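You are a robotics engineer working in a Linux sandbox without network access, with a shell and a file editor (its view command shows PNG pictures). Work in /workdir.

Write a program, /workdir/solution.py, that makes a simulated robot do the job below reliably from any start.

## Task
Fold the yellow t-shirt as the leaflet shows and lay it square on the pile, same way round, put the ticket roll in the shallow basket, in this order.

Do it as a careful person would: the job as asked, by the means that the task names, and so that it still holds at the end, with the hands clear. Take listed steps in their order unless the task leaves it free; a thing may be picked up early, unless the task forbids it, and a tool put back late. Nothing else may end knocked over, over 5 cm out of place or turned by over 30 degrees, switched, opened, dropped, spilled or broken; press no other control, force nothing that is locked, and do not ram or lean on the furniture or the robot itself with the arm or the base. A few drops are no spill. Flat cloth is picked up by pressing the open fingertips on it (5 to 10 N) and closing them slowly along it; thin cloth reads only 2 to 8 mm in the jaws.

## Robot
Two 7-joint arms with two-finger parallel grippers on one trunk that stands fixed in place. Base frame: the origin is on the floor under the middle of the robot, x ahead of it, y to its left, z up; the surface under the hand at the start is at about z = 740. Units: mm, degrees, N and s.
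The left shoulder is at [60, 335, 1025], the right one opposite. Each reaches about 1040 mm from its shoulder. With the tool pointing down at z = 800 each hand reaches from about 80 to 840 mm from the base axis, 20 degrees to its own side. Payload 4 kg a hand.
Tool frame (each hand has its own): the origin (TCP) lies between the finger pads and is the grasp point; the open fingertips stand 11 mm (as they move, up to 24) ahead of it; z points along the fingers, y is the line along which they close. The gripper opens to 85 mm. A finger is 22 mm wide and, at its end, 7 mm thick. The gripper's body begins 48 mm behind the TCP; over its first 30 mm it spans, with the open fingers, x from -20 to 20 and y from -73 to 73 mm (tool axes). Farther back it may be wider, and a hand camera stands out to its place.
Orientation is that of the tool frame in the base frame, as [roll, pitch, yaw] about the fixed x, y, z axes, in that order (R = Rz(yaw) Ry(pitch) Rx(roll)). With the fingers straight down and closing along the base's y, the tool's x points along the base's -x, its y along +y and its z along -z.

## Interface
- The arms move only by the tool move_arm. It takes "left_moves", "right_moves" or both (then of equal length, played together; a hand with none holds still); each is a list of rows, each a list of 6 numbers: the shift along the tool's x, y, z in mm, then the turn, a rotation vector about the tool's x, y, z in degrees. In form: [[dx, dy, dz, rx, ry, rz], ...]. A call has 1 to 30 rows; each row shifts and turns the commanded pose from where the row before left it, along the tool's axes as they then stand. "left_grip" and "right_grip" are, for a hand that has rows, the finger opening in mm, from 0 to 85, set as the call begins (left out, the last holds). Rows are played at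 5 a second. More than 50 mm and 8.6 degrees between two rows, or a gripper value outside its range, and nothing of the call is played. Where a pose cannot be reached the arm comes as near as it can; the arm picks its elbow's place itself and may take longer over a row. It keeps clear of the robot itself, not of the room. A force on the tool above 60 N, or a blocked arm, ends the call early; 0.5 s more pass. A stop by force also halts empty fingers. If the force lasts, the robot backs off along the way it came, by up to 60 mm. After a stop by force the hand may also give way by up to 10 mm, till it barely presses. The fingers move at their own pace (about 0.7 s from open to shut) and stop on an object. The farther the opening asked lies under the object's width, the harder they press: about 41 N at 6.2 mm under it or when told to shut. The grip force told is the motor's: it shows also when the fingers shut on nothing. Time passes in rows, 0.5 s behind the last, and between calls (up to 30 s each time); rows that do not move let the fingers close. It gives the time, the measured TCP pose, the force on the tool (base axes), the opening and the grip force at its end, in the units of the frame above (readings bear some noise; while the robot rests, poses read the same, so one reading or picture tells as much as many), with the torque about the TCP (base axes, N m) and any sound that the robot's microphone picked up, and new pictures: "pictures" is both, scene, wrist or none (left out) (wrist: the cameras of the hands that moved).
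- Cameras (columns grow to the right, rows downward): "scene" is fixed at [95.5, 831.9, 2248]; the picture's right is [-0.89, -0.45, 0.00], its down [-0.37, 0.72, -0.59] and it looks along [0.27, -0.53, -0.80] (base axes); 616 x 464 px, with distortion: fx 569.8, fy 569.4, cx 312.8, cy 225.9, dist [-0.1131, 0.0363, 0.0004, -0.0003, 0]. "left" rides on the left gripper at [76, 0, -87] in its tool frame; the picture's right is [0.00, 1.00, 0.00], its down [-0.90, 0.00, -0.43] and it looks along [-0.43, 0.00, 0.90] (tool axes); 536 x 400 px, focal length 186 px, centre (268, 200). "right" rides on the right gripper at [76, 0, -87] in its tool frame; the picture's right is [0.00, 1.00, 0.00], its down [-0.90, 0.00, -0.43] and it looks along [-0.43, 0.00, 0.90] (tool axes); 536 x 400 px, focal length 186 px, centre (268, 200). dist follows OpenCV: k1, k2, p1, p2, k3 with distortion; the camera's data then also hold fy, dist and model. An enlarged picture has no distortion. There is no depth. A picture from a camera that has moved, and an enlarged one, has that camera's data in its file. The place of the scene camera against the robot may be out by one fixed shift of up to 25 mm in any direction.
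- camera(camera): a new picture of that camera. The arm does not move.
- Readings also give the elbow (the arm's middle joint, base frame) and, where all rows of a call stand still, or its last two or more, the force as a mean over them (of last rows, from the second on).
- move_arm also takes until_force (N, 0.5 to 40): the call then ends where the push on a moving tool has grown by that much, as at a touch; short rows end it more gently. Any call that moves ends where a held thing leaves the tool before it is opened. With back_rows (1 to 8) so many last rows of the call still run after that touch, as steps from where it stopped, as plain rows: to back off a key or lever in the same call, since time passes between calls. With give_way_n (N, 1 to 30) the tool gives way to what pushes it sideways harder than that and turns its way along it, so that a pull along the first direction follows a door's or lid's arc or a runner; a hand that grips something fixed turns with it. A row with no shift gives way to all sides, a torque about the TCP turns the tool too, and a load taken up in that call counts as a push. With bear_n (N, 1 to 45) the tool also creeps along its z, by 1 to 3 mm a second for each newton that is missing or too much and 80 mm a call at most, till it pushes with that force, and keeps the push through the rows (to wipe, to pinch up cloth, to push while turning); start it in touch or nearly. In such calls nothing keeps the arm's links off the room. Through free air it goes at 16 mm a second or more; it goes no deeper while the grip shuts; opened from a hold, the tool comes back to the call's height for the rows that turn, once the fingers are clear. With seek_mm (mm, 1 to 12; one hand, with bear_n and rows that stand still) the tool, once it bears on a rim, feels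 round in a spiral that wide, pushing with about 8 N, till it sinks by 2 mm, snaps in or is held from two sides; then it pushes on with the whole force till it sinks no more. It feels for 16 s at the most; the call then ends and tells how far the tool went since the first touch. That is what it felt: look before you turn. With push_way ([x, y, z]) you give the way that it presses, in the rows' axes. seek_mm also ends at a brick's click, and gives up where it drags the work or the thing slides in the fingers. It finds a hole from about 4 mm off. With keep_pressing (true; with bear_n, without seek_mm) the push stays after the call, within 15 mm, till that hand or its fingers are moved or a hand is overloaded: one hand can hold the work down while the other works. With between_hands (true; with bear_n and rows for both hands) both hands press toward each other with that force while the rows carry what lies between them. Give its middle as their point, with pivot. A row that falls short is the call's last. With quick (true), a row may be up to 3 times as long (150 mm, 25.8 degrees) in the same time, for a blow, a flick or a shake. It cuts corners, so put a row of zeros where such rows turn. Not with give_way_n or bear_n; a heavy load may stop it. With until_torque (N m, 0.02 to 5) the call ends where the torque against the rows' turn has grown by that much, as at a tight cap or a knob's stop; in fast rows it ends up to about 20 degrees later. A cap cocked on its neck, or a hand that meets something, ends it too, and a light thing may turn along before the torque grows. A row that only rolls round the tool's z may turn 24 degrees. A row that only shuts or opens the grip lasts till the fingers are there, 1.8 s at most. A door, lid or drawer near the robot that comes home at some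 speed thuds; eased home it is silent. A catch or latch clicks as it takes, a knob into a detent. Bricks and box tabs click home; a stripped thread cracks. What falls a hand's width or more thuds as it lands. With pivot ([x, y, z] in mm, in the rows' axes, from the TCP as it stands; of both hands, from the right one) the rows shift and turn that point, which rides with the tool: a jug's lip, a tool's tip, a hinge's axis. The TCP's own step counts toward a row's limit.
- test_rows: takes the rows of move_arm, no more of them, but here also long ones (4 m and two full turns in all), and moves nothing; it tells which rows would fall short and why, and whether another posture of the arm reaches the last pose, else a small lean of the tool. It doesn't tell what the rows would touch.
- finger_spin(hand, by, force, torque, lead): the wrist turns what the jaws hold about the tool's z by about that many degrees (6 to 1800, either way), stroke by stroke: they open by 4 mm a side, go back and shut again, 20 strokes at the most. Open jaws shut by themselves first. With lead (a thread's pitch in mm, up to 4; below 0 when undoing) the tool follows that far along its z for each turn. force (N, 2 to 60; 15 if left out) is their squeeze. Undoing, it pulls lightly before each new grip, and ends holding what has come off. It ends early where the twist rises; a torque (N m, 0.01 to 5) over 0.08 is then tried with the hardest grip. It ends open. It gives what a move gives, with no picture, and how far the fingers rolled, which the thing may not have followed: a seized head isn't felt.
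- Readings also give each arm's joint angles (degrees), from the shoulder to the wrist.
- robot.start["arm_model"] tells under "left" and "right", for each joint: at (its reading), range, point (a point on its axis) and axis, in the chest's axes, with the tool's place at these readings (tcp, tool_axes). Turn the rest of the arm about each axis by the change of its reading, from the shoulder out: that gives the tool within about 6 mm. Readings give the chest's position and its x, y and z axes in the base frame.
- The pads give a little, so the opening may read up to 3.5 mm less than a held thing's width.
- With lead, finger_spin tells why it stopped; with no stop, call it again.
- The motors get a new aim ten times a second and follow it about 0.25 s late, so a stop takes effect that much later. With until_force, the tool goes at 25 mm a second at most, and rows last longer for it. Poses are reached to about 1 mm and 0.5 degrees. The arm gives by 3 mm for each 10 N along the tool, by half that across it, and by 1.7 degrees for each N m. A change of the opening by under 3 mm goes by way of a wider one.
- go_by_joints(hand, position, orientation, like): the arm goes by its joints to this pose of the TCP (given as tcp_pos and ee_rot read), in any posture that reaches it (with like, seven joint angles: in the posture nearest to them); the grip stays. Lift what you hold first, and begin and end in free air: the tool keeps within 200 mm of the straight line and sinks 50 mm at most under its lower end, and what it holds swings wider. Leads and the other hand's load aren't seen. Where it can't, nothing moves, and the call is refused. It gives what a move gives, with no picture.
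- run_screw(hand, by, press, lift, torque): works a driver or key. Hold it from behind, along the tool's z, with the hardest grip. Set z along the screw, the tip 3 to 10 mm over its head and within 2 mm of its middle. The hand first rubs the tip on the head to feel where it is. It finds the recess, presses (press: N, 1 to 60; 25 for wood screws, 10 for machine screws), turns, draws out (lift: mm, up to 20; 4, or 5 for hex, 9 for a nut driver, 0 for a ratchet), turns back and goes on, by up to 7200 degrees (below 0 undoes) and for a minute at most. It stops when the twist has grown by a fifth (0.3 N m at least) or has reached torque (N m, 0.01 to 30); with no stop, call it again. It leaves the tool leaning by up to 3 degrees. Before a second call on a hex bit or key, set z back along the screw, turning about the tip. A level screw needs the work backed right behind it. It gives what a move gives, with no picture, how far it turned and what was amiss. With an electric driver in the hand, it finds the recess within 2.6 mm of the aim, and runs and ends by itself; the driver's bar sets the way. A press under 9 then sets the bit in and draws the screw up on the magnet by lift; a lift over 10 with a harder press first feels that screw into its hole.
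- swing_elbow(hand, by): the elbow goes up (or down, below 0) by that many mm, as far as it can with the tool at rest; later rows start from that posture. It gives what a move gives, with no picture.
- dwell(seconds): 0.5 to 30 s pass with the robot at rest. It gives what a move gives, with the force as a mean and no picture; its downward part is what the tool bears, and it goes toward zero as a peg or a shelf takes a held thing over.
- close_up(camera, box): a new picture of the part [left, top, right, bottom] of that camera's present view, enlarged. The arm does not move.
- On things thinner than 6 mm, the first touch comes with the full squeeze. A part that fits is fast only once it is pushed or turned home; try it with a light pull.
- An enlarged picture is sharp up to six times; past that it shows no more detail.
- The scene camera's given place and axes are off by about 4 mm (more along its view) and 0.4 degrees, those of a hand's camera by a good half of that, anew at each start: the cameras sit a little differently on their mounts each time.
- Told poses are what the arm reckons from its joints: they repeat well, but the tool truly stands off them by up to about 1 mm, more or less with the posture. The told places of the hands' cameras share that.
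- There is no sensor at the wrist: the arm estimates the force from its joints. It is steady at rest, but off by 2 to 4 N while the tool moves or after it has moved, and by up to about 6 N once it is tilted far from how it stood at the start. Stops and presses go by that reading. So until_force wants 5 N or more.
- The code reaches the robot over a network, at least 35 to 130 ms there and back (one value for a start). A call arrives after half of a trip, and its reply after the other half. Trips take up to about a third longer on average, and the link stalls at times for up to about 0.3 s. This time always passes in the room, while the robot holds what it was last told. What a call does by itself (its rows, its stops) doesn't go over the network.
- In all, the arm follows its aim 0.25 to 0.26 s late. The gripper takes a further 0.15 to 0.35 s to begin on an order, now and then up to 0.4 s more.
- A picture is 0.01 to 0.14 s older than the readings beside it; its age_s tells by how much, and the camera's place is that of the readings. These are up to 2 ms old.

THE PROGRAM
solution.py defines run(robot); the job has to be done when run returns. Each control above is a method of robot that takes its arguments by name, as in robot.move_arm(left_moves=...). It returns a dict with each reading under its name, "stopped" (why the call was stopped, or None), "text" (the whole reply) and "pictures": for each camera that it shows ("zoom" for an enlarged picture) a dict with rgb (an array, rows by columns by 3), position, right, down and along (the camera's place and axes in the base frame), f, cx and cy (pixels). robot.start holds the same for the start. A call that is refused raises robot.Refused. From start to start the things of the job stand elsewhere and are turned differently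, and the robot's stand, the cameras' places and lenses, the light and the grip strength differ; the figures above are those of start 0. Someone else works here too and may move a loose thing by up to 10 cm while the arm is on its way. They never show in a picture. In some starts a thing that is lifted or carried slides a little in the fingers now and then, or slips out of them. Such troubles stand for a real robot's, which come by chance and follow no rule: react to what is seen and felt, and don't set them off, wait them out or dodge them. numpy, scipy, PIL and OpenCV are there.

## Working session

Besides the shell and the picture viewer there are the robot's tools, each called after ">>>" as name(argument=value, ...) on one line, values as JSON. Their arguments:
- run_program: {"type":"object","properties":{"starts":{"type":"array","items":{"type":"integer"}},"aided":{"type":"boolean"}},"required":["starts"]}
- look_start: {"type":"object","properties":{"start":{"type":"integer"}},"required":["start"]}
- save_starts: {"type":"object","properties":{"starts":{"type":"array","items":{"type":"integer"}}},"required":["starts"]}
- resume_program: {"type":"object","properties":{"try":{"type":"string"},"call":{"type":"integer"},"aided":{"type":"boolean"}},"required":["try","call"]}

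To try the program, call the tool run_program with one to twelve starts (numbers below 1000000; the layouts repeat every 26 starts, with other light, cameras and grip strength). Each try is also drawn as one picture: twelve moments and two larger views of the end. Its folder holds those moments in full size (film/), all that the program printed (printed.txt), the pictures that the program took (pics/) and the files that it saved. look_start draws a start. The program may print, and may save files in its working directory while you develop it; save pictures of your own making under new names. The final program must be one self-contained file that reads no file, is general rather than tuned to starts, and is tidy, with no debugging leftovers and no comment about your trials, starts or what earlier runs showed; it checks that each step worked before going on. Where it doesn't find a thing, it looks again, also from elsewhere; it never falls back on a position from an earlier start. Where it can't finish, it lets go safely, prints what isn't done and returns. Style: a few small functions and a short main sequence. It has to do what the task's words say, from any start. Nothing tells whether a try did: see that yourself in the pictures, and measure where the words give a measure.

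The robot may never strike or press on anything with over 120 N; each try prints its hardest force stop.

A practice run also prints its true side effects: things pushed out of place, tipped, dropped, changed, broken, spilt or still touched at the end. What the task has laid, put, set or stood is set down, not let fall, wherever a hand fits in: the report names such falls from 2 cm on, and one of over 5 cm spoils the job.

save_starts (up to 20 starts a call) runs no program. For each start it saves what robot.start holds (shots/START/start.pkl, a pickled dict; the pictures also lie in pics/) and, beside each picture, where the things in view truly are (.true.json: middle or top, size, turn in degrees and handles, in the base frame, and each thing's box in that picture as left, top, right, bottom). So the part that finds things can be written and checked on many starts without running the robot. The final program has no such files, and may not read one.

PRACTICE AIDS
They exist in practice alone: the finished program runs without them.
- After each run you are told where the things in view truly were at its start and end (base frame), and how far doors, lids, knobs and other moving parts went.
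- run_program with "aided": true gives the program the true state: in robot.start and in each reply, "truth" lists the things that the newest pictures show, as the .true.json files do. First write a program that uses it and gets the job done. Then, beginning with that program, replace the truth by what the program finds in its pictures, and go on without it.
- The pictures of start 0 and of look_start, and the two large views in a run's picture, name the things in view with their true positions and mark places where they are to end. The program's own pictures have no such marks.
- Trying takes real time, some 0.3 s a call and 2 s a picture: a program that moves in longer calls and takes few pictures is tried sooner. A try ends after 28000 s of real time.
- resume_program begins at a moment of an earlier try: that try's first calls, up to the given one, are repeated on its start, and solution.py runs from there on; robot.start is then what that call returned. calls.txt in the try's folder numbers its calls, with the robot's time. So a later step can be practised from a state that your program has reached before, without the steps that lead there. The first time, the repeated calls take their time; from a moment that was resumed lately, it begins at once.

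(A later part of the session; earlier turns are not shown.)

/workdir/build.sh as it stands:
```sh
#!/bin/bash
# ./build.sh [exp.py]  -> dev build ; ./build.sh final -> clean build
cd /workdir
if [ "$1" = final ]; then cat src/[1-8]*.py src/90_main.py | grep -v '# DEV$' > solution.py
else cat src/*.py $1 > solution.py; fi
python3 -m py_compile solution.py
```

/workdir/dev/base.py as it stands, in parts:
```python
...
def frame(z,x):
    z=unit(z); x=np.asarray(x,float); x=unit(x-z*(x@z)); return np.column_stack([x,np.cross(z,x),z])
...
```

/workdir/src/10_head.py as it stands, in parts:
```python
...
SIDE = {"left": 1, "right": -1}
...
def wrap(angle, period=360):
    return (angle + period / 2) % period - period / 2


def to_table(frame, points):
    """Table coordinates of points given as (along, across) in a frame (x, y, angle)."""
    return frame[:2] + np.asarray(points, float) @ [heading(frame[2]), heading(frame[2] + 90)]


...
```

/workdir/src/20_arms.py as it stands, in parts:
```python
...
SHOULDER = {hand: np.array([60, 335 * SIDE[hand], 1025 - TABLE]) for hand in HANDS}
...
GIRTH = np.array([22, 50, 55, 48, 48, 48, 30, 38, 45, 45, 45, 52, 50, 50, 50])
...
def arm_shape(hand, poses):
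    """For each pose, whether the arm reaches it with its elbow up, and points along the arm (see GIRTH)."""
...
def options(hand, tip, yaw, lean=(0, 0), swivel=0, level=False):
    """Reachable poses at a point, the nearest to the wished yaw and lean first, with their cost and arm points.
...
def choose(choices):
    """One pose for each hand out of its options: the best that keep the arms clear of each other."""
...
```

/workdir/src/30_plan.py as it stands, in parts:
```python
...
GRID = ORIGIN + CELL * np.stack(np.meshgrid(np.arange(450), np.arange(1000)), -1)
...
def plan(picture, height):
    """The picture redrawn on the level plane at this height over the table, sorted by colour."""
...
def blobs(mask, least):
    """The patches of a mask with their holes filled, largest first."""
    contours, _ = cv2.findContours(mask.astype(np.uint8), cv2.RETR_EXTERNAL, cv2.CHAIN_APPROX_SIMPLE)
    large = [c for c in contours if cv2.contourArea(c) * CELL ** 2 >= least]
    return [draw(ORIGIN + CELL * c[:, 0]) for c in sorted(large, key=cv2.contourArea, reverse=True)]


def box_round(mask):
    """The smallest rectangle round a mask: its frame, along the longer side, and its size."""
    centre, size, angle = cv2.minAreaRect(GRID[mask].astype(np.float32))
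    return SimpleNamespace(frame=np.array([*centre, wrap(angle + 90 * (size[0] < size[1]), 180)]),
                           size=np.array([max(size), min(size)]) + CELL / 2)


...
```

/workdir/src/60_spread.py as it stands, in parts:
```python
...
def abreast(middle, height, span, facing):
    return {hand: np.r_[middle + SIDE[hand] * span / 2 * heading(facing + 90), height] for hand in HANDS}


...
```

```bash
cd /workdir && cat src/50_site.py src/60_spread.py src/70_fold.py src/90_main.py
```

```text
# ---------------------------------------------------------------- looking round

VIEW_HEIGHT = 350


def hover(hand, place, height=VIEW_HEIGHT, ahead=0):
    """The pose from which a hand's camera looks down on a place."""
    return pose_at(hand, [place[0] - 65, place[1], height], 0, lean=(ahead, 0))


def search(arms, hand, find, name, near):
    """Look for a thing from over a place, then from elsewhere until it shows."""
    for x, y, ahead in [(0, 0, 6), (60, 0, 25), (0, 220, 10), (0, -220, 10), (60, 220, 30), (60, -220, 30), (0, 400 * SIDE[hand], 10)]:
        arms.move(hover(hand, np.add(near, [x, y]), ahead=ahead), **{hand + "_grip": 85})
        if (found := find(arms.picture(hand))) is not None:
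            return found
    raise Trouble(f"the {name} was not found")


def locate(arms, hand, find, name, box):
    """Measure a thing from straight above, following it if it is no longer where it was."""
    for _ in range(4):
        place = box.frame[:2]
        arms.move(hover(hand, place, 290), **{hand + "_grip": 85})
        picture = arms.picture(hand, place + [[-170, -170], [-170, 170], [170, 170], [170, -170]])
        found = find(picture)
        box = found or search(arms, hand, find, name, place)
        box.picture = picture
        if found and np.linalg.norm(box.frame[:2] - place) < 40:
            break
    return box


class Site:
    """The table as seen: what stands on it, and the free place where the shirt is spread out."""

    def __init__(self, arms):
        near = {hand: np.array([470, 335 * SIDE[hand]]) for hand in HANDS}
        arms.move({**hover("left", near["left"], ahead=6), **hover("right", near["right"], ahead=6)})
        self.basket = search(arms, "left", find_basket, "basket", near["left"])
        self.pile = locate(arms, "right", find_pile, "pile", search(arms, "right", find_pile, "pile", near["right"]))
        middle = (self.basket.frame[:2] + self.pile.frame[:2]) / 2
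        hand = "left" if middle[1] > 0 else "right"
        self.edge = search(arms, hand, lambda picture: find_edge(picture, middle[1]), "table's edge", middle - [50, 0])
        self.leaflet = search(arms, hand, find_leaflet, "leaflet", middle + [90, 0])
        self.roll = find_roll(arms.picture(hand))
        self.update()

    def update(self):
        self.behind = to_frame(self.leaflet, GRID)[..., 0] > 0
        taken = self.behind | (GRID[..., 1] > self.basket.frame[1]) | (GRID[..., 1] < self.pile.frame[1])
        for thing in filter(None, (self.basket, self.pile, self.roll)):
            taken |= draw(corners_of(thing))
        self.room = distance_to(taken) - distance_to(~taken)
        self.spread = min(self.placings(range(-90, 100, 6), range(-24, 25, 4)), key=self.crowding)
        self.centre = to_table(self.spread, MIDDLE)

    def placings(self, depths, angles):
        return [np.array([self.edge + depth, y, angle]) for depth in depths for angle in angles
                for y in np.arange(self.pile.frame[1] + 220, self.basket.frame[1] - 220, 10)]

    def crowding(self, frame):
        """How badly the shirt would lie in this frame: against things, over the edge or far to one side."""
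        outline = to_table(frame, OUTLINE)
        hem = to_table(frame, [(LENGTH, HALF_BODY), (LENGTH, -HALF_BODY)])
        return (np.sum(np.maximum(22 - sample(self.room, outline), 0) ** 2)
                + 8 * np.sum(np.maximum(35 - sample(self.room, hem), 0) ** 2)
                + 0.4 * np.sum(np.maximum(self.edge + 15 - outline[:, 0], 0) ** 2)
                + 6 * frame[2] ** 2 + 2 * abs(frame[1]) + frame[0])

    def can_pinch(self, point, room=20):
        return point[0] > self.edge + 12 and sample(self.room, point) > room

    def look(self, arms):
        """The shirt on the table as both hands' cameras see it."""
        over = {hand: hover(hand, self.centre + [0, 170 * SIDE[hand]])[hand] for hand in HANDS}
        arms.move(over, left_grip=85, right_grip=85)
        region = [(x, self.centre[1] + y) for x in (self.edge - 40, self.centre[0] + 240) for y in (-310, 310)]
        return self.read([arms.picture(hand, region) for hand in HANDS])

    def read(self, pictures):
        views = [plan(picture, 4) for picture in pictures]
        pile = draw(corners_of(self.pile, 16))
        known = (views[0].seen | views[1].seen) & ~pile & (to_frame(self.leaflet, GRID)[..., 0] < 12)
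        cloth = known & np.all([view.yellow | view.pink | ~view.seen for view in views], 0)
        if self.roll:
            cloth &= ~(draw(corners_of(self.roll, 15)) & (views[0].pink | views[1].pink))
        patches = blobs(grow(grow(grow(cloth, -3), 9), -6), 8000)
        if not patches:
            raise Trouble("the shirt is not on the table")
        cloth = max(patches, key=lambda patch: area(patch & (self.room > 0)))
        return SimpleNamespace(cloth=cloth, known=known & (GRID[..., 0] > self.edge), views=views, pictures=pictures,
                               print_shown=max(area(cloth & view.pink) for view in views))


# ---------------------------------------------------------------- handling cloth

PINCH_WIDTH, PINCH_HEIGHT, THINNEST = 36, -2.0, 1.0


def pinch(arms, spots, width=PINCH_WIDTH, height=PINCH_HEIGHT, swivel=30, lean=(0, 0)):
    """Pinch cloth on the table at {hand: (point, direction in which the fingers close)}. True if all hands hold it."""
    poses = choose({hand: options(hand, [*point, height], closing + 90, lean, swivel, level=True)
                    for hand, (point, closing) in spots.items()})
    for pose in poses.values():
        pose[2] += 9 * np.sin(np.radians(np.hypot(*pose[4:])))
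    arms.move(shifted(poses, z=110), shifted(poses, z=14), shifted(poses, z=5), poses, **{h + "_grip": width for h in spots})
    arms.grip(spots, 0)
    return all(holds(arms, hand) for hand in spots)


def holds(arms, hand):
    return arms.width(hand) > THINNEST


def release(arms, hands, away=(0, 0), width=PINCH_WIDTH):
    arms.grip(hands, width, rows=3)
    poses = {hand: arms.pose[hand] for hand in hands}
    arms.move(shifted(poses, *away, 12), shifted(poses, *away, 100))


def carry(arms, stops, step=45, turn=0, leans=None, **settings):
    """Take what the hands hold through the stops, each {hand: (x, y, z)}. True if they got there with it."""
    poses = [choose({hand: options(hand, tip, np.clip(arms.pose[hand][3] + turn, -150, 150),
                                   leans[i] if leans else (0, -8 * SIDE[hand]), swivel=30) for hand, tip in stop.items()})
             for i, stop in enumerate(stops)]
    return arms.move(*poses, step=step, **settings) and all(holds(arms, hand) for hand in stops[0])


def line_of(arms):
    """The line between the hands: its middle, its length and the direction square to it, away from the robot."""
    left, right = arms.pose["left"][:2], arms.pose["right"][:2]
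    return (left + right) / 2, np.linalg.norm(left - right), wrap(angle_of(left - right) - 90)


def abreast(middle, height, span, facing):
    return {hand: np.r_[middle + SIDE[hand] * span / 2 * heading(facing + 90), height] for hand in HANDS}


def laying(length, run):
    """The way on which hanging cloth is laid out: (distance from the end, height) of the hands."""
    return [(run, length + 25), (0.32 * run, 0.27 * length), (14, 14), (0, 5)]


def lower(arms, site):
    """Set down whatever the hands still hold, in the free middle of the table."""
    for hand in HANDS:
        if arms.width(hand) < 25 and holds(arms, hand) and arms.pose[hand][2] > 50:
            other = HANDS[hand == "left"]
            arms.move(hover(other, site.centre + [0, 330 * SIDE[other]]), **{other + "_grip": 85})
            trail(arms, site, hand)
            return
    release(arms, HANDS)


# ---------------------------------------------------------------- spreading the shirt out

def take_from_basket(arms, site):
    """Lift the shirt by an end that sticks out of the heap."""
    for attempt in range(5):
        site.basket = locate(arms, "left", find_basket, "basket", site.basket)
        heaps = blobs(plan(site.basket.picture, 20).yellow & draw(corners_of(site.basket, 60)), 4000)
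        if not heaps:
            return
        lobes = find_lobes(heaps[0])
        point, outward = lobes[attempt // 2 % len(lobes)]
        point = to_table(site.basket.frame, np.clip(to_frame(site.basket.frame, point), 38 - BASKET_SIZE / 2, BASKET_SIZE / 2 - 38))
        site.update()
        arms.move(hover("right", site.centre + [0, -480]))
        if pinch(arms, {"left": (point, outward + 90)}, width=45, height=BASKET_FLOOR + 6 - 3 * min(attempt, 2)):
            if carry(arms, [{"left": np.r_[point, height]} for height in (250, 500)]):
                trail(arms, site, "left")
                return
        lower(arms, site)
    raise Trouble("the shirt could not be lifted out of the basket")


def free_line(site, length, angles, depths, reach=0):
    """The frame of the line (across the frame) that has the most room, also for cloth lying `reach` beyond it."""
    points = [(0, length * part) for part in np.linspace(-0.5, 0.5, 15)] + [(reach / 2, -150), (reach / 2, 150), (reach, 0)]

    def crowding(frame):
        line = to_table(frame, points)
        room = np.minimum(sample(site.room, line), line[:, 0] - site.edge + 10)
        return np.sum(np.maximum(50 - room, 0) ** 2) + 0.3 * frame[2] ** 2 + abs(frame[1] - site.centre[1]) + frame[0]
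    return min(site.placings(depths, angles), key=crowding)


def trail(arms, site, hand):
    """Lay out what hangs from one hand in a line from left to right."""
    line = free_line(site, 430, range(-45, 46, 5), range(120, 300, 15))
    end = next(end for end in range(215, -1, -5) if site.can_pinch(to_table(line, (0, -end)), 35) or end == 0)
    stops = [{hand: np.r_[to_table(line, (0, back - end)), height + 10]} for back, height in laying(470, end + 215)]
    carry(arms, stops[:1], turn=wrap(line[2] + 90 - arms.pose[hand][3], 180))
    carry(arms, stops[1:])
    release(arms, [hand], width=45)


def pull_taut(arms):
    """Move the raised hands apart until the cloth between them pulls back."""
    middle, span, facing = line_of(arms)
    apart = {hand: arms.pose[hand] + [*SIDE[hand] * heading(facing + 90) * (520 - span) / 2, 0, 0, 0, 0] for hand in HANDS}
    arms.move(apart, step=5, until_force=5)
    return line_of(arms)[1] - 30


def lift_and_lay(arms, site, spots, length, end, way, stretch=False):
    """Pinch two spots, let `length` of cloth hang and lay it down toward (-1) or away from (1) the robot.

    The hands finish across the frame `end`; `end` may also be a function of their distance.
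    """
    if not pinch(arms, spots):
        release(arms, HANDS)
        return
    middle, span, facing = line_of(arms)
    span -= 8
    if carry(arms, [abreast(middle, 110, span, facing)]):
        span = pull_taut(arms) if stretch else span
        end = end(span) if callable(end) else end
        stops = [abreast(to_table(end, (-way * back, 0)), height, span, end[2]) for back, height in laying(length, length + 20)]
        for stop in stops:
            lowest = 70 if min(sample(site.room, tip[:2]) for tip in stop.values()) < 22 else 0
            for tip in stop.values():
                tip[2] = max(tip[2], lowest)
        above = abreast((middle + site.centre) / 2, length + 25, span, end[2])
        if carry(arms, [above] + stops, turn=end[2] - facing):
            release(arms, HANDS, away=way * 8 * heading(end[2]))
            return
    lower(arms, site)


def by_hand(spots):
    return dict(zip(HANDS, sorted(spots, key=lambda spot: -spot[0][1])))


def on_rim(seen, point, outward, inset, within=35):
    """The point `inset` inside the cloth's rim, where it sticks out farthest near the given point."""
    near = GRID[seen.cloth & (np.linalg.norm(GRID - point, axis=2) < within)]
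    if len(near) < 20:
        return None
    local = to_frame(np.r_[point, outward], near)
    return near[np.argmax(local[:, 0] - local[:, 1] ** 2 / 150)] - inset * heading(outward)


def spot_on(site, seen, lie, point, outward, inset, closing):
    """Where to pinch a point of the shirt's rim and how to close, or None if it does not lie free."""
    point = np.array(point, float)
    here, out, across = to_table(lie[:3], creased(lie[3:], point + [(0, 0), 0.1 * heading(outward), 0.1 * heading(closing)]))
    found = on_rim(seen, here, angle_of(out - here), inset)
    if found is None or not site.can_pinch(found) or not lies_alone(lie, point - inset * heading(outward), 18):
        return None
    return found, angle_of(across - here)


def hem_spots(site, seen, lie):
    """The two hem corners, first the one that is on the left when the hem points away."""
    corners = [spot_on(site, seen, lie, (LENGTH, side * HALF_BODY), side * 45, 0, side * 90) for side in (1, -1)]
    if any(corner is None for corner in corners) or np.linalg.norm(corners[0][0] - corners[1][0]) < 200:
        return None
    return [(point - 21 * heading(outward) - 4 * heading(lie[2]), outward) for point, outward in corners]


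def shoulder_spots(site, seen, lie):
    """A free spot far out on the top edge on either side, and how far apart they are along the cloth."""
    spots, points = [], []
    for side in (1, -1):
        for across in (170, 190, 150, 210, 130, 110, 90):
            point = np.array([np.interp(across, HALF_OUTLINE[2:5, 1], HALF_OUTLINE[2:5, 0]), side * across])
            if spot := spot_on(site, seen, lie, point, side * 150, 10, side * 60):
                spots.append(spot)
                points.append(point)
                break
    return (spots, np.linalg.norm(points[0] - points[1])) if len(spots) == 2 else None


def far_ends(site, seen):
    """The two ends of the cloth that are farthest apart."""
    free = seen.cloth & (site.room > 12) & (GRID[..., 0] > site.edge + 8)
    hull = cv2.convexHull(GRID[free].astype(np.float32))[:, 0]
    ends = hull[list(np.unravel_index(np.argmax(cdist(hull, hull)), (len(hull),) * 2))]
    inward = [unit(GRID[free & (np.linalg.norm(GRID - end, axis=2) < 30)].mean(0) - end) for end in ends]
    return [(end + 14 * way, angle_of(way) + 90) for end, way in zip(ends, inward)]


def lay_by_hem(arms, site, spots, face_up):
    """Lay the shirt face down, hem away; if the arms would cross for that, give it a quarter turn toward it."""
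    left, right = spots[::-1] if face_up else spots
    facing = wrap(angle_of(left[0] - right[0]) - 90)
    if abs(facing) < 112:
        end = np.r_[to_table(site.spread, (LENGTH - 8, 0)), site.spread[2]]
        lift_and_lay(arms, site, {"left": left, "right": right}, LENGTH, end, 1)
    else:
        end = np.r_[site.edge + 215, site.centre[1] + 150, 85 * np.sign(wrap(facing + 180) + 1e-6)]
        lift_and_lay(arms, site, by_hand(spots), LENGTH, end, np.sign(end[2]))


def spread_out(arms, site):
    """Regrasp and lay the shirt until it lies flat and face down, collar toward the robot. Gives its frame."""
    for _ in range(9):
        seen = site.look(arms)
        silhouette = Silhouette(seen.cloth, seen.known)
        (flatness, flat), (match, lie) = silhouette.fit_open(), silhouette.fit_creased()
        face_up = seen.print_shown > 600
        note("spread", seen, flat=(flatness, flat), creased=(match, lie))  # DEV
        if flatness > 0.91 and not face_up and abs(wrap(flat[2] - site.spread[2])) < 25:
            return flat[:3]
        if flatness > match - 0.01:
            match, lie = flatness, flat
        if match > 0.78 and (spots := hem_spots(site, seen, lie)):
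            lay_by_hem(arms, site, spots, face_up)
        elif match > 0.78 and (found := shoulder_spots(site, seen, lie)):
            end = np.r_[to_table(site.spread, (55, 0)), site.spread[2]]
            lift_and_lay(arms, site, by_hand(found[0]), 360, end, -1, stretch=True)
        else:
            lift_and_lay(arms, site, by_hand(far_ends(site, seen)), 300,
                         lambda span: free_line(site, span, range(-30, 31, 5), range(20, 120, 10), 300), -1, stretch=True)
    raise Trouble("the shirt could not be spread out flat")


# ---------------------------------------------------------------- folding
def run(robot):
    arms = Arms(robot)
    site = Site(arms)
    take_from_basket(arms, site)
    frame = spread_out(arms, site)
```

```bash
cd /workdir && cat src/99_dev.py dev/mock.py dev/mockhooks.py dev/mont.py; ls runs dev shots
```

```text
# ================= development only
import os, pickle, time, sys, traceback
np.set_printoptions(precision=1, suppress=True, linewidth=200)
DEV = SimpleNamespace(n=0, t0=time.time(), site=None, k=0, maxlooks=99)
def log(*a): print(*a, file=open('log.txt', 'a'))
def show(name, seen, lines=(), pts=()):
    a, b = (seen.views + seen.views)[:2]; w = (a.seen * 1. + b.seen)[..., None]
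    im = ((a.rgb * 1. + b.rgb) / np.maximum(w, 1)).astype('u1')[:, :, ::-1]
    im = cv2.resize(np.clip(im * (170 / max(np.percentile(im[a.seen], 75), 1)), 0, 255).astype('u1'), None, fx=2, fy=2)
    P = lambda p: np.round(np.asarray(p) - ORIGIN + .5).astype(np.int32)
    for c in cv2.findContours(seen.cloth.astype('u1'), 0, 1)[0]: cv2.polylines(im, [c * 2], True, (0, 0, 0), 1)
    for l, c in lines: cv2.polylines(im, [P(l)], True, c, 1)
    for p in pts: cv2.circle(im, tuple(map(int, P(p))), 4, (255, 0, 255), -1)
    c = GRID[seen.cloth].mean(0); y = int(np.clip(c[1] + 1000, 330, 1670)); x = int(DEV.site.edge - 200)
    cv2.imwrite(name + '.png', im[y - 330:y + 330, x:x + 520].transpose(1, 0, 2)[::-1, ::-1])
def note(name, seen, **k):
    DEV.k += 1; n = f'n{DEV.n:03d}_{name}'; lines = []
    log('##', n, 'area', area(seen.cloth), 'print', seen.print_shown, {a: (round(b[0], 3), b[1]) if isinstance(b, tuple) else b for a, b in k.items()})
    for (a, b), c in zip(k.items(), [(0, 200, 0), (0, 0, 255), (255, 0, 0)]):
        if isinstance(b, tuple) and b[1] is not None: lines += [(l, c) for l in to_table(b[1][:3], layers(b[1][3:]))[:1 + (b[1][4] < 300)]]
        elif hasattr(b, 'frame'): lines.append((corners_of(b), c))
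    show(n, seen, lines)
    pickle.dump(dict(pictures=seen.pictures, k=k, site={a: getattr(DEV.site, a) for a in ('basket', 'pile', 'roll', 'edge', 'leaflet')}), open(n + '.pkl', 'wb'))
    if DEV.k >= DEV.maxlooks: raise StopIteration
_update = Site.update
def update(self):
    DEV.site = self; _update(self)
    log('## site', self.basket.frame, self.pile.frame, self.pile.size, self.roll and self.roll.frame, self.edge, self.leaflet, 'spread', self.spread)
Site.update = update
def load_site(f):
    d = pickle.load(open(f, 'rb')); s = Site.__new__(Site); s.__dict__.update(d['site']); s.update(); return s, d
def ticket(n):
    for i in range(99):
        try: os.mkdir(f'/tmp/tk_{n}_{i}'); return i
        except FileExistsError: pass
class Rec:
    def __init__(s, r): s.r = r; s.start = r.start; s.Refused = r.Refused
    def __getattr__(s, name):
        def f(**k):
            n = getattr(s.r, name)(**k); DEV.n += 1
            who = '>'.join(x.name for x in traceback.extract_stack()[-5:-1] if x.name not in ('move', 'run', 'picture', '<module>'))
            if name == 'move_arm':
                log(f"{DEV.n} [{time.time()-DEV.t0:.0f}|{n['clock']}] {who}", *[f"{h[0]}{np.round(n[h+'_tcp_pos']).astype(int)}{np.round(DEV.arms_measure(n, h)[3:]).astype(int)} F{np.round(n[h+'_ft_force']).astype(int)} w{n[h+'_grip_width']}" for h in HANDS if h + '_moves' in k], n['stopped'] or '',
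                    *['!! ' + l[:200] for l in n['text'].split('\n') if not l.startswith(('left_', 'right_', 'clock', 'chest')) and 'joints allow' not in l and l])
            for t in n.get('truth', []):
                if t['name'] == 'yellow t-shirt' and t['own_corners'] != getattr(DEV, 'tc', 0): DEV.tc = t['own_corners']; log('   truth', np.array(t['own_corners'], int).tolist(), t['neck'], t['lies_open'], t['top_z'])
            return n
        return f
def _measure(n, h):
    a = Arms.__new__(Arms); a.reply = n; return a.measured(h)
DEV.arms_measure = _measure
_run = run
def run(robot):
    try: (experiment if 'experiment' in globals() else _run)(Rec(robot))
    except StopIteration: pass
    except Exception: log(traceback.format_exc()); print(traceback.format_exc()[-400:])
"""Kinematic mock: real arm model, ideal shirt drawn as flat polygons. usage: mock.py start [...]"""
import sys,os,json,time; sys.path[:0]=['/workdir','/workdir/dev']
import numpy as np,cv2,kin,solution as S
from scipy.spatial.transform import Rotation as Rot
from scipy.spatial.distance import cdist
LAY={0:((460,148,-102),(451,-505,196),(785,-459),290,(654,-108,-10)),1:((486,384,-90),(489,-315,188),(735,-332),290,(750,60,6)),
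5:((523,93,-121),(541,-553,210),(743,-547),340,(800,-200,0)),6:((629,359,-117),(582,-335,183),(780,-265),390,(844,78,12)),8:((540,227,-89),(481,-388,215),(705,-381),290,(756,-95,5)),
9:((459,107,-97),(458,-502,168),(563,-680),290,(750,-190,-10)),12:((627,152,-55),(570,-680,190),(779,-462),390,(860,-230,0)),15:((399,735,-106),(392,-100,188),(719,-46),240,(642,391,-5)),
17:((464,391,-108),(430,-425,180),(617,-170),290,(711,90,2)),18:((488,194,-112),(435,-590,184),(756,-443),290,(729,-166,2)),19:((481,459,-99),(464,-292,157),(748,-164),290,(713,166,16)),21:((454,466,-62),(441,-305,186),(634,-263),290,(672,111,2))}
def rect(f,a,b): return S.to_table(np.array(f,float),np.array([[1,1],[1,-1],[-1,-1],[-1,1]])*[a/2,b/2])
def disc(c,r): return np.array([c+r*S.heading(a) for a in range(0,360,20)])
class Mock(kin.Dry):
    def __init__(s,i):
        s.L=LAY[i]; s.shirt=None; s.gap=1e9; s.bad=[]; s.roll=np.array(s.L[2],float); s.extra=[]; super().__init__(i)
        for h in S.HANDS: s.start['pictures'][h]=s.render(h)
    def read(s,text=''):
        d=super().read(text); pts=[]
        for h,a in s.arm.items():
            d[h+'_ft_force']=[0,0,0]
        if text: s.bad.append(text.strip()+f'@{S.DEV.n+1}')
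        return d
    def move_arm(s,**k):
        hs=[h for h in S.HANDS if h+'_moves' in k]; n=len(k[hs[0]+'_moves']); assert 0<n<=30
        for h in hs:
            r=np.array(k[h+'_moves']); q=3 if k.get('quick') else 1; assert len(r)==n and np.linalg.norm(r[:,:3],axis=1).max()<=50*q and np.linalg.norm(r[:,3:],axis=1).max()<=8.6*q,(np.linalg.norm(r[:,:3],axis=1).max(),np.linalg.norm(r[:,3:],axis=1).max())
        json.dumps(k)
        for i in range(n):
            d=super().move_arm(**{**k,**{h+'_moves':k[h+'_moves'][i:i+1] for h in hs}}); s.t-=.7
            pts=[]
            for h,a in s.arm.items():
                p,R,P,_=a.fk(a.q); t=p+24*R[:,2]
                pts.append([t-b*R[:,2] for b in(15,70,130,200,270,334)]+[t-115*R[:,2]+75*R[:,0],t-185*R[:,2]+55*R[:,0]]+[P[5]+f*(P[3]-P[5]) for f in(.25,.5,.75,1)]+[P[3]+f*(P[1]-P[3]) for f in(.2,.4,.6)])
            g=(cdist(*pts)-S.GIRTH-S.GIRTH[:,None]).min()
            if g<s.gap: s.gap=g; s.gapat=S.DEV.n+1
            if d['text']: break
            if 'until_force' in k and len(hs)==2 and np.linalg.norm(np.subtract(d['left_tcp_pos'],d['right_tcp_pos']))>s.taut: d['stopped']='force'; break
        s.t+=.7
        return d
    def render(s,h,box=None):
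        a=s.arm[h]; p,R,_,_=a.fk(a.q); c=dict(position=p+R@[76,0,-87],right=R[:,1],down=R@[-.9025,0,-.4307],along=R@[-.4307,0,.9025],f=185.6,cx=268.,cy=200.)
        if box:
            assert box[2]>box[0]+8 and box[3]>box[1]+8
            k=min(536/(box[2]-box[0]),400/(box[3]-box[1])); c.update(f=185.6*k,cx=268+k*(268-(box[0]+box[2])/2),cy=200+k*(200-(box[1]+box[3])/2))
        im=np.full((400,536,3),80,'u1')
        def poly(P,z,col):
            d=np.c_[P,np.full(len(P),740+z)]-c['position']; w=np.maximum(d@c['along'],20)
            cv2.fillPoly(im,[(np.c_[d@c['right']/w*c['f']+c['cx']-.5,d@c['down']/w*c['f']+c['cy']-.5]*16).astype('i4')],col,shift=4)
        B,P,r,e,l=s.L; Y=(180,140,30); K=(200,90,120)
        for x in range(e+50,e+700,100):
            for y in range(int(P[1])-250,B[1]+200,100): poly(rect((x,y,0),100,100),0,(180,178,170))
        for y in(-133,0,133): poly(rect(np.r_[S.to_table(np.array(l,float),(44,y)),l[2]],60,50),68,Y)
        poly(rect(B,236,206),60,(40,70,130)); poly(disc(s.roll,26),26,K)
        for f,z in [(P,36)]+s.extra:
            poly(rect(f,218,180),z,Y); poly(disc(S.to_table(np.array(f,float),(18,0)),30),z,K); poly(rect(np.r_[S.to_table(np.array(f,float),(65,0)),f[2]],30,8),z,(220,220,220))
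        if s.shirt is None: poly(disc(np.array(B[:2]),65),20,Y); poly(disc(S.to_table(np.array(B,float),(-75,-12)),22),20,Y)
        else:
            for q in s.shirt: poly(q,4,Y)
        c['rgb']=im; return c
    def camera(s,camera): return {**s.read(),'pictures':{camera:s.render(camera)}}
    def close_up(s,camera,box): return {**s.read(),'pictures':{'zoom':s.render(camera,box)}}
os.makedirs('/tmp/mock',exist_ok=True); os.chdir('/tmp/mock')
orig={}
def after(name,fn):
    if not hasattr(S,name): return
    f=orig.setdefault(name,getattr(S,name))
    def g(*a,**k): r=f(*a,**k); fn(*a,**k); return r
    setattr(S,name,g)
for i in map(int,sys.argv[1:] or LAY):
    os.system('rm -f /tmp/mock/*'); m=Mock(i); S.DEV.n=S.DEV.k=0; m.stage=0; m.taut=490
    exec(open('/workdir/dev/mockhooks.py').read())
    t=time.process_time(); S.run(m); print(i,'calls',S.DEV.n,'time',round(m.t),'gap',round(m.gap),'@',m.gapat,m.bad,'spread',S.DEV.site.spread,'cpu',round(time.process_time()-t))
def h_trail(arms,site,hand):
    e=arms.pose[hand][:2]; d=S.unit(site.centre-e); m.shirt=[S.to_table(np.r_[e,S.angle_of(d)],[(-10,0),(100,70),(250,80),(400,0),(250,-60),(80,-50)])]
def h_lay(arms,site,*a,**k):
    mid,span,f=S.line_of(arms); m.stage+=1; m.taut=340
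    if m.stage==1:
        a,b=np.array([424,-153.]),np.array([106,230.]); n=S.angle_of(b-a)-90; cr=(n,(a-S.MIDDLE)@S.heading(n)); th=f+180-n
        m.shirt=S.to_table(np.r_[mid,th],S.layers(cr)-(a+b)/2)
    elif m.stage==2: m.shirt=S.to_table(np.r_[mid,f],S.layers((180,140))-[70,0])
    else: m.frame=np.r_[mid-424*S.heading(f),f]; m.shirt=[S.to_table(m.frame,S.OUTLINE)]; m.out=S.OUTLINE.copy()
after('trail',h_trail); after('lift_and_lay',h_lay)
import sys,glob,cv2,numpy as np,os
def mont(files,cols=3,w=536,h=400,out='/workdir/pics/m.png'):
    ims=[]
    for f in files:
        a=cv2.imread(f); k=min(w/a.shape[1],h/a.shape[0]); a=cv2.resize(a,None,fx=k,fy=k,interpolation=cv2.INTER_AREA)[:h,:w]
        b=np.zeros((h,w,3),'u1'); b[:a.shape[0],:a.shape[1]]=a
        cv2.putText(b,os.path.basename(f)[:-4],(3,14),0,.45,(0,0,255),1); ims.append(b)
    while len(ims)%cols: ims.append(ims[0]*0)
    cv2.imwrite(out,np.vstack([np.hstack(ims[i:i+cols]) for i in range(0,len(ims),cols)]))
if __name__=='__main__':
    d=sorted(glob.glob('/workdir/runs/*'))[-1] if len(sys.argv)<2 or sys.argv[1]=='-' else glob.glob(f'/workdir/runs/{sys.argv[1]}*')[0]
    pat=sys.argv[2] if len(sys.argv)>2 else 'pics/*.png'
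    fs=[f for f in sorted(glob.glob(d+'/'+pat)) if not os.path.basename(f).startswith('000_')]
    cols=int(sys.argv[3]) if len(sys.argv)>3 else 3; w=int(sys.argv[4]) if len(sys.argv)>4 else 480
    h=int(sys.argv[5]) if len(sys.argv)>5 else w*3//4
    print(d,len(fs)); mont(fs,cols,w,h)
dev:
base.py
dry.py
kin.py
mock.py
mockhooks.py
mont.py
t1.py
t2.py
v1.py

runs:
001_start0
004_start1
005_start1
005_start27
005_start53
005_start79
006_start53
007_start53
008_start0
008_start12
008_start15
008_start17
008_start18
008_start19
008_start2
008_start21
008_start5
008_start6
008_start8
008_start9
009_start53

shots:
0
1
10
11
12
13
14
15
16
17
18
19
2
20
21
22
23
24
25
3
4
5
6
7
8
9
```

```bash
cd /workdir && ./build.sh && time python3 dev/mock.py 2>&1 | tail -30
```

```text
0 calls 45 time 77 gap 196 @ 26 [] spread [ 208.  -144.8   -8. ] cpu 7
1 calls 57 time 96 gap 153 @ 48 [] spread [292.    5.3   4. ] cpu 10
5 calls 57 time 98 gap 75 @ 55 ['right out of reach row 0 12 2@54'] spread [ 338.  -253.2    0. ] cpu 7
6 calls 57 time 97 gap 154 @ 48 [] spread [392.  -14.8   8. ] cpu 8
8 calls 45 time 77 gap 172 @ 26 [] spread [280.  -87.8   0. ] cpu 5

                                   leans[i] if leans else (0, -8 * SIDE[hand]), swivel=30) for hand, tip in stop.items()})
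                                   ^^^^^^^^^^^^^^^^^^^^^^^^^^^^^^^^^^^^^^^^^^^^^^^^^^^^^^^
  File "/workdir/solution.py", line 102, in options
    raise Trouble(f"the {hand} hand cannot reach {np.round(tip)}")
solution.Trouble: the right hand cannot reach [ 232. -310.  449.]

9 calls 50 time 85 gap 157 @ 48 [] spread [ 286.  -191.8  -12. ] cpu 5
12 calls 59 time 100 gap 157 @ 50 [] spread [ 400. -200.    0.] cpu 8
15 calls 47 time 77 gap 131 @ 44 [] spread [200.  389.6  -4. ] cpu 9
17 calls 47 time 79 gap 188 @ 24 [] spread [268. -95.   0.] cpu 9
18 calls 47 time 79 gap 190 @ 38 [] spread [ 280.  -240.1    0. ] cpu 9
19 calls 47 time 78 gap 193 @ 25 [] spread [286.    7.9  16. ] cpu 9
21 calls 45 time 75 gap 188 @ 23 [] spread [238.  25.   0.] cpu 7
real	1m32.811s
user	1m31.594s
sys	0m1.847s
```

View /workdir/start0/pics/000_scene.png

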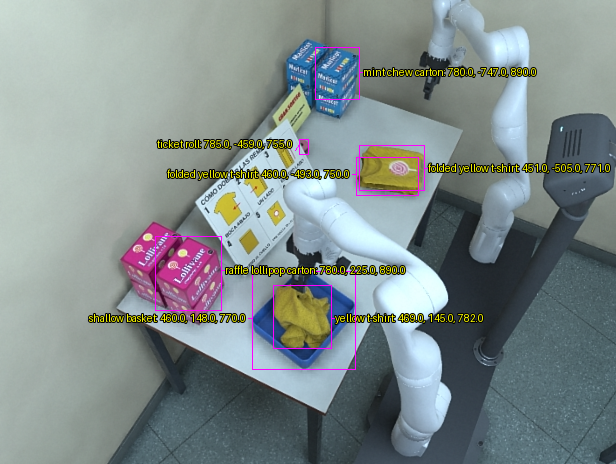

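```bash
cd /workdir && ls shots/3 shots/3/pics && cat dev/kin.py && cat > dev/t3.py <<'E'
import sys,json,glob; sys.path[:0]=['/workdir','/workdir/dev']
import numpy as np, solution as S
from scipy.spatial.distance import cdist
for i in range(26):
    T={}
    for f in glob.glob(f'/workdir/shots/{i}/pics/*.true.json'):
        d=json.load(open(f)); d=d if isinstance(d,list) else d.get('things',d)
        for t in d: T[(t['name'],str(t.get('middle',t.get('top'))))]=t
    if i==0: print(list(T.values())[:9])
    print(i,[(t['name'][:6],t.get('middle'),t.get('turn',t.get('turn_deg'))) for t in T.values() if t['name'][:6] in('folded','ticket','shallo')])
E
python3 dev/t3.py
```

```text
shots/3:
pics
start.pkl

shots/3/pics:
000_left.json
000_left.png
000_left.true.json
000_right.json
000_right.png
000_right.true.json
000_scene.json
000_scene.png
000_scene.true.json
import numpy as np,pickle,cv2
from scipy.spatial.transform import Rotation as Rot
def rv(v): return cv2.Rodrigues(np.asarray(v,float))[0]
class Arm:
    def __init__(s,start,h):
        m=start['arm_model'][h]; s.at=np.radians(m['at']); s.q=s.at.copy(); s.lim=np.radians(m['range'])
        c=np.array(start['chest position']); s.P=np.array(m['point'])+c; s.A=np.array(m['axis']); s.A/=np.linalg.norm(s.A,axis=1)[:,None]
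        s.tcp=np.array(m['tcp'])+c; s.R=Rot.from_matrix(np.array(m['tool_axes']).T).as_matrix()
    def fk(s,q):
        R=np.eye(3);t=np.zeros(3);P=np.zeros((7,3));A=P.copy()
        for i in range(7):
            P[i]=R@s.P[i]+t;A[i]=R@s.A[i]; R=R@rv(s.A[i]*(q[i]-s.at[i])); t=P[i]-R@s.P[i]
        return R@s.tcp+t,R@s.R,P,A
    def ik(s,p,R,q,it=25,null=.5):
        q=q.copy()
        for k in range(it):
            p0,R0,P,A=s.fk(q); e=np.r_[(p-p0)/300,cv2.Rodrigues(R@R0.T)[0].ravel()]
            if k>4 and np.abs(e).max()<3e-4: break
            J=np.vstack([np.cross(A,p0-P).T/300,A.T]); w=np.ones(7)
            m=np.radians(25); g=np.clip(s.lim[:,0]+m-q,0,None)-np.clip(q-s.lim[:,1]+m,0,None)
            for _ in range(2):
                Jw=J*w; Ji=Jw.T@np.linalg.inv(Jw@Jw.T+1e-4*np.eye(6)); dq=Ji@e
                if k<3: dq+=w*(np.eye(7)-Ji@Jw)@g*null*.3
                bad=((q+dq<s.lim[:,0])|(q+dq>s.lim[:,1]))&((q-s.lim[:,0]<1e-3)|(s.lim[:,1]-q<1e-3))
                if not bad.any(): break
                w[bad]=0
            dq*=min(1,.3/max(np.abs(dq).max(),1e-9)); q=np.clip(q+dq,*s.lim.T)
        p0,R0,P,A=s.fk(q)
        return q,np.linalg.norm(p-p0),np.degrees(np.linalg.norm(cv2.Rodrigues(R@R0.T)[0]))
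class Refused(Exception): pass
class Dry:
    Refused=Refused
    def __init__(s,i,q=None):
        st=pickle.load(open(f'/workdir/shots/{i%26}/start.pkl','rb')); s.arm={h:Arm(st,h) for h in('left','right')}; s.t=0; s.w=dict(left=85,right=85)
        if q:
            for h in q: s.arm[h].q=np.radians(q[h])
        s.start=st; s.start={**st,**s.read()}
    def read(s,text=''):
        d=dict(clock=round(s.t,1),stopped=None,text=text,pictures={**s.start['pictures'],'zoom':s.start['pictures']['left']})
        for h,a in s.arm.items():
            p,R,P,_=a.fk(a.q); d[h+'_tcp_pos']=list(p); d[h+'_ee_rot']=list(Rot.from_matrix(R).as_euler('xyz',degrees=True)); d[h+'_ft_force']=np.degrees(a.q).round().astype(int).tolist(); d[h+'_grip_width']=s.w[h]; d[h+'_joint angles']=list(np.degrees(a.q))
        return d
    def move_arm(s,**k):
        hs=[h for h in s.arm if h+'_moves' in k]; cur={h:s.arm[h].fk(s.arm[h].q)[:2] for h in hs}; text=''
        for h in hs: s.w[h]=max(4,k.get(h+'_grip',s.w[h]))
        for i in range(len(k[hs[0]+'_moves'])):
            s.t+=.2
            for h in hs:
                r=np.array(k[h+'_moves'][i],float);p,R=cur[h];cur[h]=p,R=p+R@r[:3],R@rv(np.radians(r[3:])); a=s.arm[h]
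                a.q,e,er=a.ik(p,R,a.q)
                if e>3 or er>2: text+=f'{h} out of reach row {i} {e:.0f} {er:.0f}\n'
            if text: break
        s.t+=.7
        return s.read(text)
    def go_by_joints(s,hand,position,orientation,like=None):
        a=s.arm[hand]; a.q,e,er=a.ik(np.array(position),Rot.from_euler('xyz',orientation,degrees=True).as_matrix(),a.q if like is None else np.radians(like),100); s.t+=3
        return s.read(f'{hand} out of reach joints' if e>3 or er>2 else '')
    def camera(s,**k): return s.read()
    close_up=dwell=camera
[{'name': 'yellow t-shirt', 'centre': [469.0, 145.0, 782.0], 'corners': [[377.0, 191.0, 746.0], [431.0, 55.0, 761.0], [557.0, 114.0, 805.0], [478.0, 245.0, 752.0]], 'top_z': 867.0, 'own_corners': [[444.0, 116.0, 746.0], [467.0, 170.0, 745.0], [464.0, 233.0, 745.0], [504.0, 85.0, 745.0]], 'lies_open': 0.18, 'neck': [469.0, 191.0, 796.0], 'box': [214, 120, 303, 219]}, {'name': 'ticket roll', 'centre': [785.0, -459.0, 755.0], 'size': [54.0, 51.0, 30.0], 'yaw': 9.0, 'tilt': 0, 'foot_top_z': [740.0, 770.0], 'box': [41, 261, 56, 277]}, {'name': 'folded yellow t-shirt', 'centre': [460.0, -493.0, 750.0], 'size': [189.0, 229.0, 21.0], 'yaw': -76.0, 'tilt': 0, 'foot_top_z': [738.0, 762.0], 'box': [0, 149, 35, 203]}, {'name': 'shallow basket', 'centre': [460.0, 148.0, 770.0], 'size': [236.0, 206.0, 60.0], 'yaw': -102.0, 'tilt': 0, 'foot_top_z': [740.0, 800.0], 'box': [195, 102, 327, 222]}, {'name': 'raffle lollipop carton', 'centre': [780.0, 225.0, 890.0], 'size': [150.0, 100.0, 100.0], 'yaw': -92.0, 'tilt': 0, 'foot_top_z': [840.0, 940.0], 'box': [258, 282, 334, 331]}, {'name': 'mint chew carton', 'centre': [780.0, -747.0, 890.0], 'size': [150.0, 100.0, 100.0], 'yaw': -93.0, 'tilt': 0, 'foot_top_z': [840.0, 940.0]}]
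0 [('ticket', None, None), ('folded', None, None), ('shallo', None, None)]
1 [('ticket', None, None), ('shallo', None, None), ('folded', None, None)]
2 [('ticket', None, None), ('shallo', None, None)]
3 [('ticket', None, None), ('shallo', None, None)]
4 [('ticket', None, None), ('shallo', None, None)]
5 [('ticket', None, None), ('shallo', None, None)]
6 [('ticket', None, None), ('shallo', None, None), ('folded', None, None)]
7 [('ticket', None, None), ('shallo', None, None)]
8 [('ticket', None, None), ('shallo', None, None), ('folded', None, None)]
9 [('ticket', None, None), ('shallo', None, None), ('folded', None, None)]
10 [('ticket', None, None), ('shallo', None, None)]
11 [('ticket', None, None), ('shallo', None, None), ('folded', None, None)]
12 [('ticket', None, None), ('shallo', None, None)]
13 [('ticket', None, None), ('shallo', None, None), ('folded', None, None)]
14 [('ticket', None, None), ('shallo', None, None)]
15 [('ticket', None, None), ('shallo', None, None)]
16 [('ticket', None, None), ('folded', None, None), ('shallo', None, None)]
17 [('ticket', None, None), ('shallo', None, None)]
18 [('ticket', None, None), ('folded', None, None), ('shallo', None, None)]
19 [('ticket', None, None), ('shallo', None, None), ('folded', None, None)]
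20 [('ticket', None, None), ('shallo', None, None)]
21 [('ticket', None, None), ('shallo', None, None)]
22 [('ticket', None, None), ('shallo', None, None), ('folded', None, None)]
23 [('ticket', None, None), ('shallo', None, None)]
24 [('ticket', None, None), ('shallo', None, None), ('folded', None, None)]
25 [('ticket', None, None), ('shallo', None, None)]
```

```bash
cd /workdir && cat > dev/t3.py <<'E'
import sys,json,glob,pickle; sys.path[:0]=['/workdir','/workdir/dev']
import numpy as np, solution as S
from scipy.spatial.distance import cdist
A={}
for i in range(26):
    T={}
    for f in glob.glob(f'/workdir/shots/{i}/pics/*.true.json'):
        d=json.load(open(f)); d=d if isinstance(d,list) else d.get('things',d)
        for t in d: T[(t['name'],str(t.get('centre')))]=t
    A[i]=list(T.values())
    P=sorted([t for t in T.values() if t['name'][:6]=='folded'],key=lambda t:-t['centre'][2])
    if not P: print(i,'none'); continue
    p=P[0]; fr=np.r_[p['centre'][:2],S.wrap(p['yaw']-90-180,180)+180]
    out=[]
    for back,h in [(0,48),(120,120),(230,275)]:
        mid=S.to_table(fr,(98-back,0))
        try:
            c=S.choose({hd:S.options(hd,t,0,(0,-8*S.SIDE[hd]),swivel=30) for hd,t in S.abreast(mid,h,150,fr[2]-180).items()})
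            pts=[S.arm_shape(hd,c[hd][None])[1][0] for hd in S.HANDS]
            out.append((c['left'][3:].astype(int).tolist(),c['right'][3:].astype(int).tolist(),int((cdist(*pts)-S.GIRTH-S.GIRTH[:,None]).min())))
        except S.Trouble as e: out.append(str(e)[4:9])
    print(i,fr,out)
pickle.dump(A,open('dev/truth.pkl','wb'))
E
python3 dev/t3.py
```

```text
0 [ 451. -505.  196.] [([0, 6, -24], [0, 0, 9], 89), ([0, 12, -27], [0, 0, 9], 94), ([0, 21, -36], [0, 0, 9], 106)]
1 [ 489. -315.  188.] [([0, 0, -9], [0, 0, 9], 71), ([0, 0, -9], [0, 0, 9], 71), ([0, 15, -21], [0, 0, 9], 88)]
2 none
3 none
4 none
5 none
6 [ 582. -335.  183.] [([0, 0, -9], [0, 0, 9], 71), ([0, 12, -18], [0, 0, 9], 83), ([0, 24, -33], [0, 6, 6], 96)]
7 none
8 [ 481. -388.  215.] [([0, 0, -15], [0, 0, 9], 74), ([0, 0, -15], [0, 0, 9], 74), ([0, 12, -18], [0, 0, 9], 84)]
9 [ 458. -502.  168.] [([0, 6, -18], [0, 0, 9], 80), ([0, 15, -30], [0, 0, 9], 93), ([0, 33, -45], [0, 0, 9], 106)]
10 none
11 [ 485. -316.  189.] [([0, 0, -9], [0, 0, 9], 71), ([0, 0, -9], [0, 0, 9], 71), ([0, 15, -21], [0, 0, 9], 88)]
12 none
13 [ 423. -372.  182.] [([0, 0, -9], [0, 0, 9], 71), ([0, 3, -9], [0, 0, 9], 72), ([0, 15, -24], [0, 0, 9], 90)]
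14 none
15 none
16 [ 522. -497.  179.] [([0, 6, -24], [0, 0, 9], 89), ([0, 18, -33], [0, 0, 9], 99), ([0, 36, -45], [0, 3, 3], 102)]
17 none
18 [ 435. -590.  184.] [([0, 6, -36], [0, 0, 9], 102), ([0, 15, -42], [0, 0, 9], 108), ([0, 27, -54], [0, 0, 6], 108)]
19 [ 464. -292.  157.] [([0, 0, -9], [0, 0, 9], 70), ([0, 0, -9], [0, 0, 9], 70), ([0, 18, -27], [0, 0, 9], 84)]
20 none
21 none
22 [ 468. -410.  185.] [([0, 0, -9], [0, 0, 9], 71), ([0, 9, -15], [0, 0, 9], 80), ([0, 15, -33], [0, 0, 9], 100)]
23 none
24 [ 442. -346.  181.] [([0, 0, -9], [0, 0, 9], 71), ([0, 0, -9], [0, 0, 9], 71), ([0, 12, -24], [0, 0, 9], 90)]
25 none
```

```bash
cd /workdir && cat > dev/t4.py <<'E'
import sys,json,glob,pickle; sys.path[:0]=['/workdir','/workdir/dev']
import numpy as np, solution as S,cv2
from scipy.spatial.distance import cdist
A=pickle.load(open('dev/truth.pkl','rb')); S.FINGERS_IN_VIEW=9
for i in range(26):
    st=pickle.load(open(f'shots/{i}/start.pkl','rb')); p=dict(st['pictures']['scene'])
    if 'dist' in p: p['rgb']=cv2.undistort(p['rgb'],np.array([[p['f'],0,p['cx']],[0,p['f'],p['cy']],[0,0,1.]]),np.array(p['dist'],float))
    B=[t for t in A[i] if t['name'][:4]=='shal'][0]['centre']; R=[t for t in A[i] if t['name'][:4]=='tick'][0]['centre']
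    if any(t['name'][:6]=='folded' for t in A[i]): continue
    r=[]
    for q in (p,st['pictures']['right']):
        v=S.plan(q,36); r+=[(S.box_round(b).frame.astype(int).tolist(),S.box_round(b).size.astype(int).tolist()) for b in S.blobs(v.yellow,12000) if S.GRID[b].mean(0)[1]<B[1]-400 and S.GRID[b].mean(0)[0]<700]
    print(i,B,R,r)
for fr in [(541,-553,210),(570,-680,190),(570,-680,160),(560,-600,180)]:
    fr=np.array(fr,float); out=[]
    for back,h in [(0,48),(60,70),(120,120),(170,200),(230,275)]:
        mid=S.to_table(fr,(98-back,0)); t=S.abreast(mid,h,150,fr[2]-180)
        out.append(int(np.linalg.norm(t['left']-S.SHOULDER['left'])))
    print(fr,out)
E
python3 dev/t4.py
```

```text
2 [452.0, 228.0, 770.0] [636.0, -509.0, 755.0] [([481, -507, -37], [253, 140]), ([442, -543, 3], [214, 202])]
3 [510.0, 346.0, 770.0] [749.0, -233.0, 755.0] [([435, -350, -8], [217, 202])]
4 [556.0, 362.0, 770.0] [775.0, -379.0, 755.0] [([538, -391, -5], [214, 193])]
5 [523.0, 93.0, 770.0] [743.0, -547.0, 755.0] [([538, -544, 29], [229, 183]), ([533, -543, 28], [215, 203])]
7 [495.0, 340.0, 770.0] [773.0, -465.0, 755.0] [([416, -471, 5], [219, 192]), ([428, -489, 3], [215, 210])]
10 [466.0, 331.0, 770.0] [761.0, -383.0, 755.0] [([517, -403, -14], [241, 113]), ([516, -437, 17], [217, 203])]
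12 [627.0, 152.0, 770.0] [779.0, -462.0, 755.0] [([556, -634, -75], [215, 147]), ([578, -625, 15], [218, 215])]
14 [530.0, 267.0, 770.0] [677.0, -499.0, 755.0] [([426, -428, 1], [214, 187]), ([429, -414, 0], [215, 197])]
15 [399.0, 735.0, 770.0] [719.0, -46.0, 755.0] [([398, -96, 2], [212, 203])]
17 [464.0, 391.0, 770.0] [617.0, -170.0, 755.0] [([439, -387, 3], [213, 201])]
20 [510.0, 339.0, 770.0] [735.0, -346.0, 755.0] [([482, -395, -88], [250, 214]), ([498, -443, 0], [212, 208])]
21 [454.0, 466.0, 770.0] [634.0, -263.0, 755.0] [([484, -235, -53], [258, 116]), ([436, -293, 4], [217, 204])]
23 [533.0, 289.0, 770.0] [717.0, -504.0, 755.0] [([510, -404, 0], [217, 205]), ([520, -423, 0], [213, 191])]
25 [566.0, 310.0, 770.0] [746.0, -325.0, 755.0] [([502, -471, -16], [219, 198])]
[ 541. -553.  210.] [972, 961, 949, 939, 940]
[ 570. -680.  190.] [1065, 1074, 1083, 1091, 1111]
[ 570. -680.  160.] [1040, 1078, 1114, 1144, 1189]
[ 560. -600.  180.] [978, 999, 1019, 1036, 1067]
```

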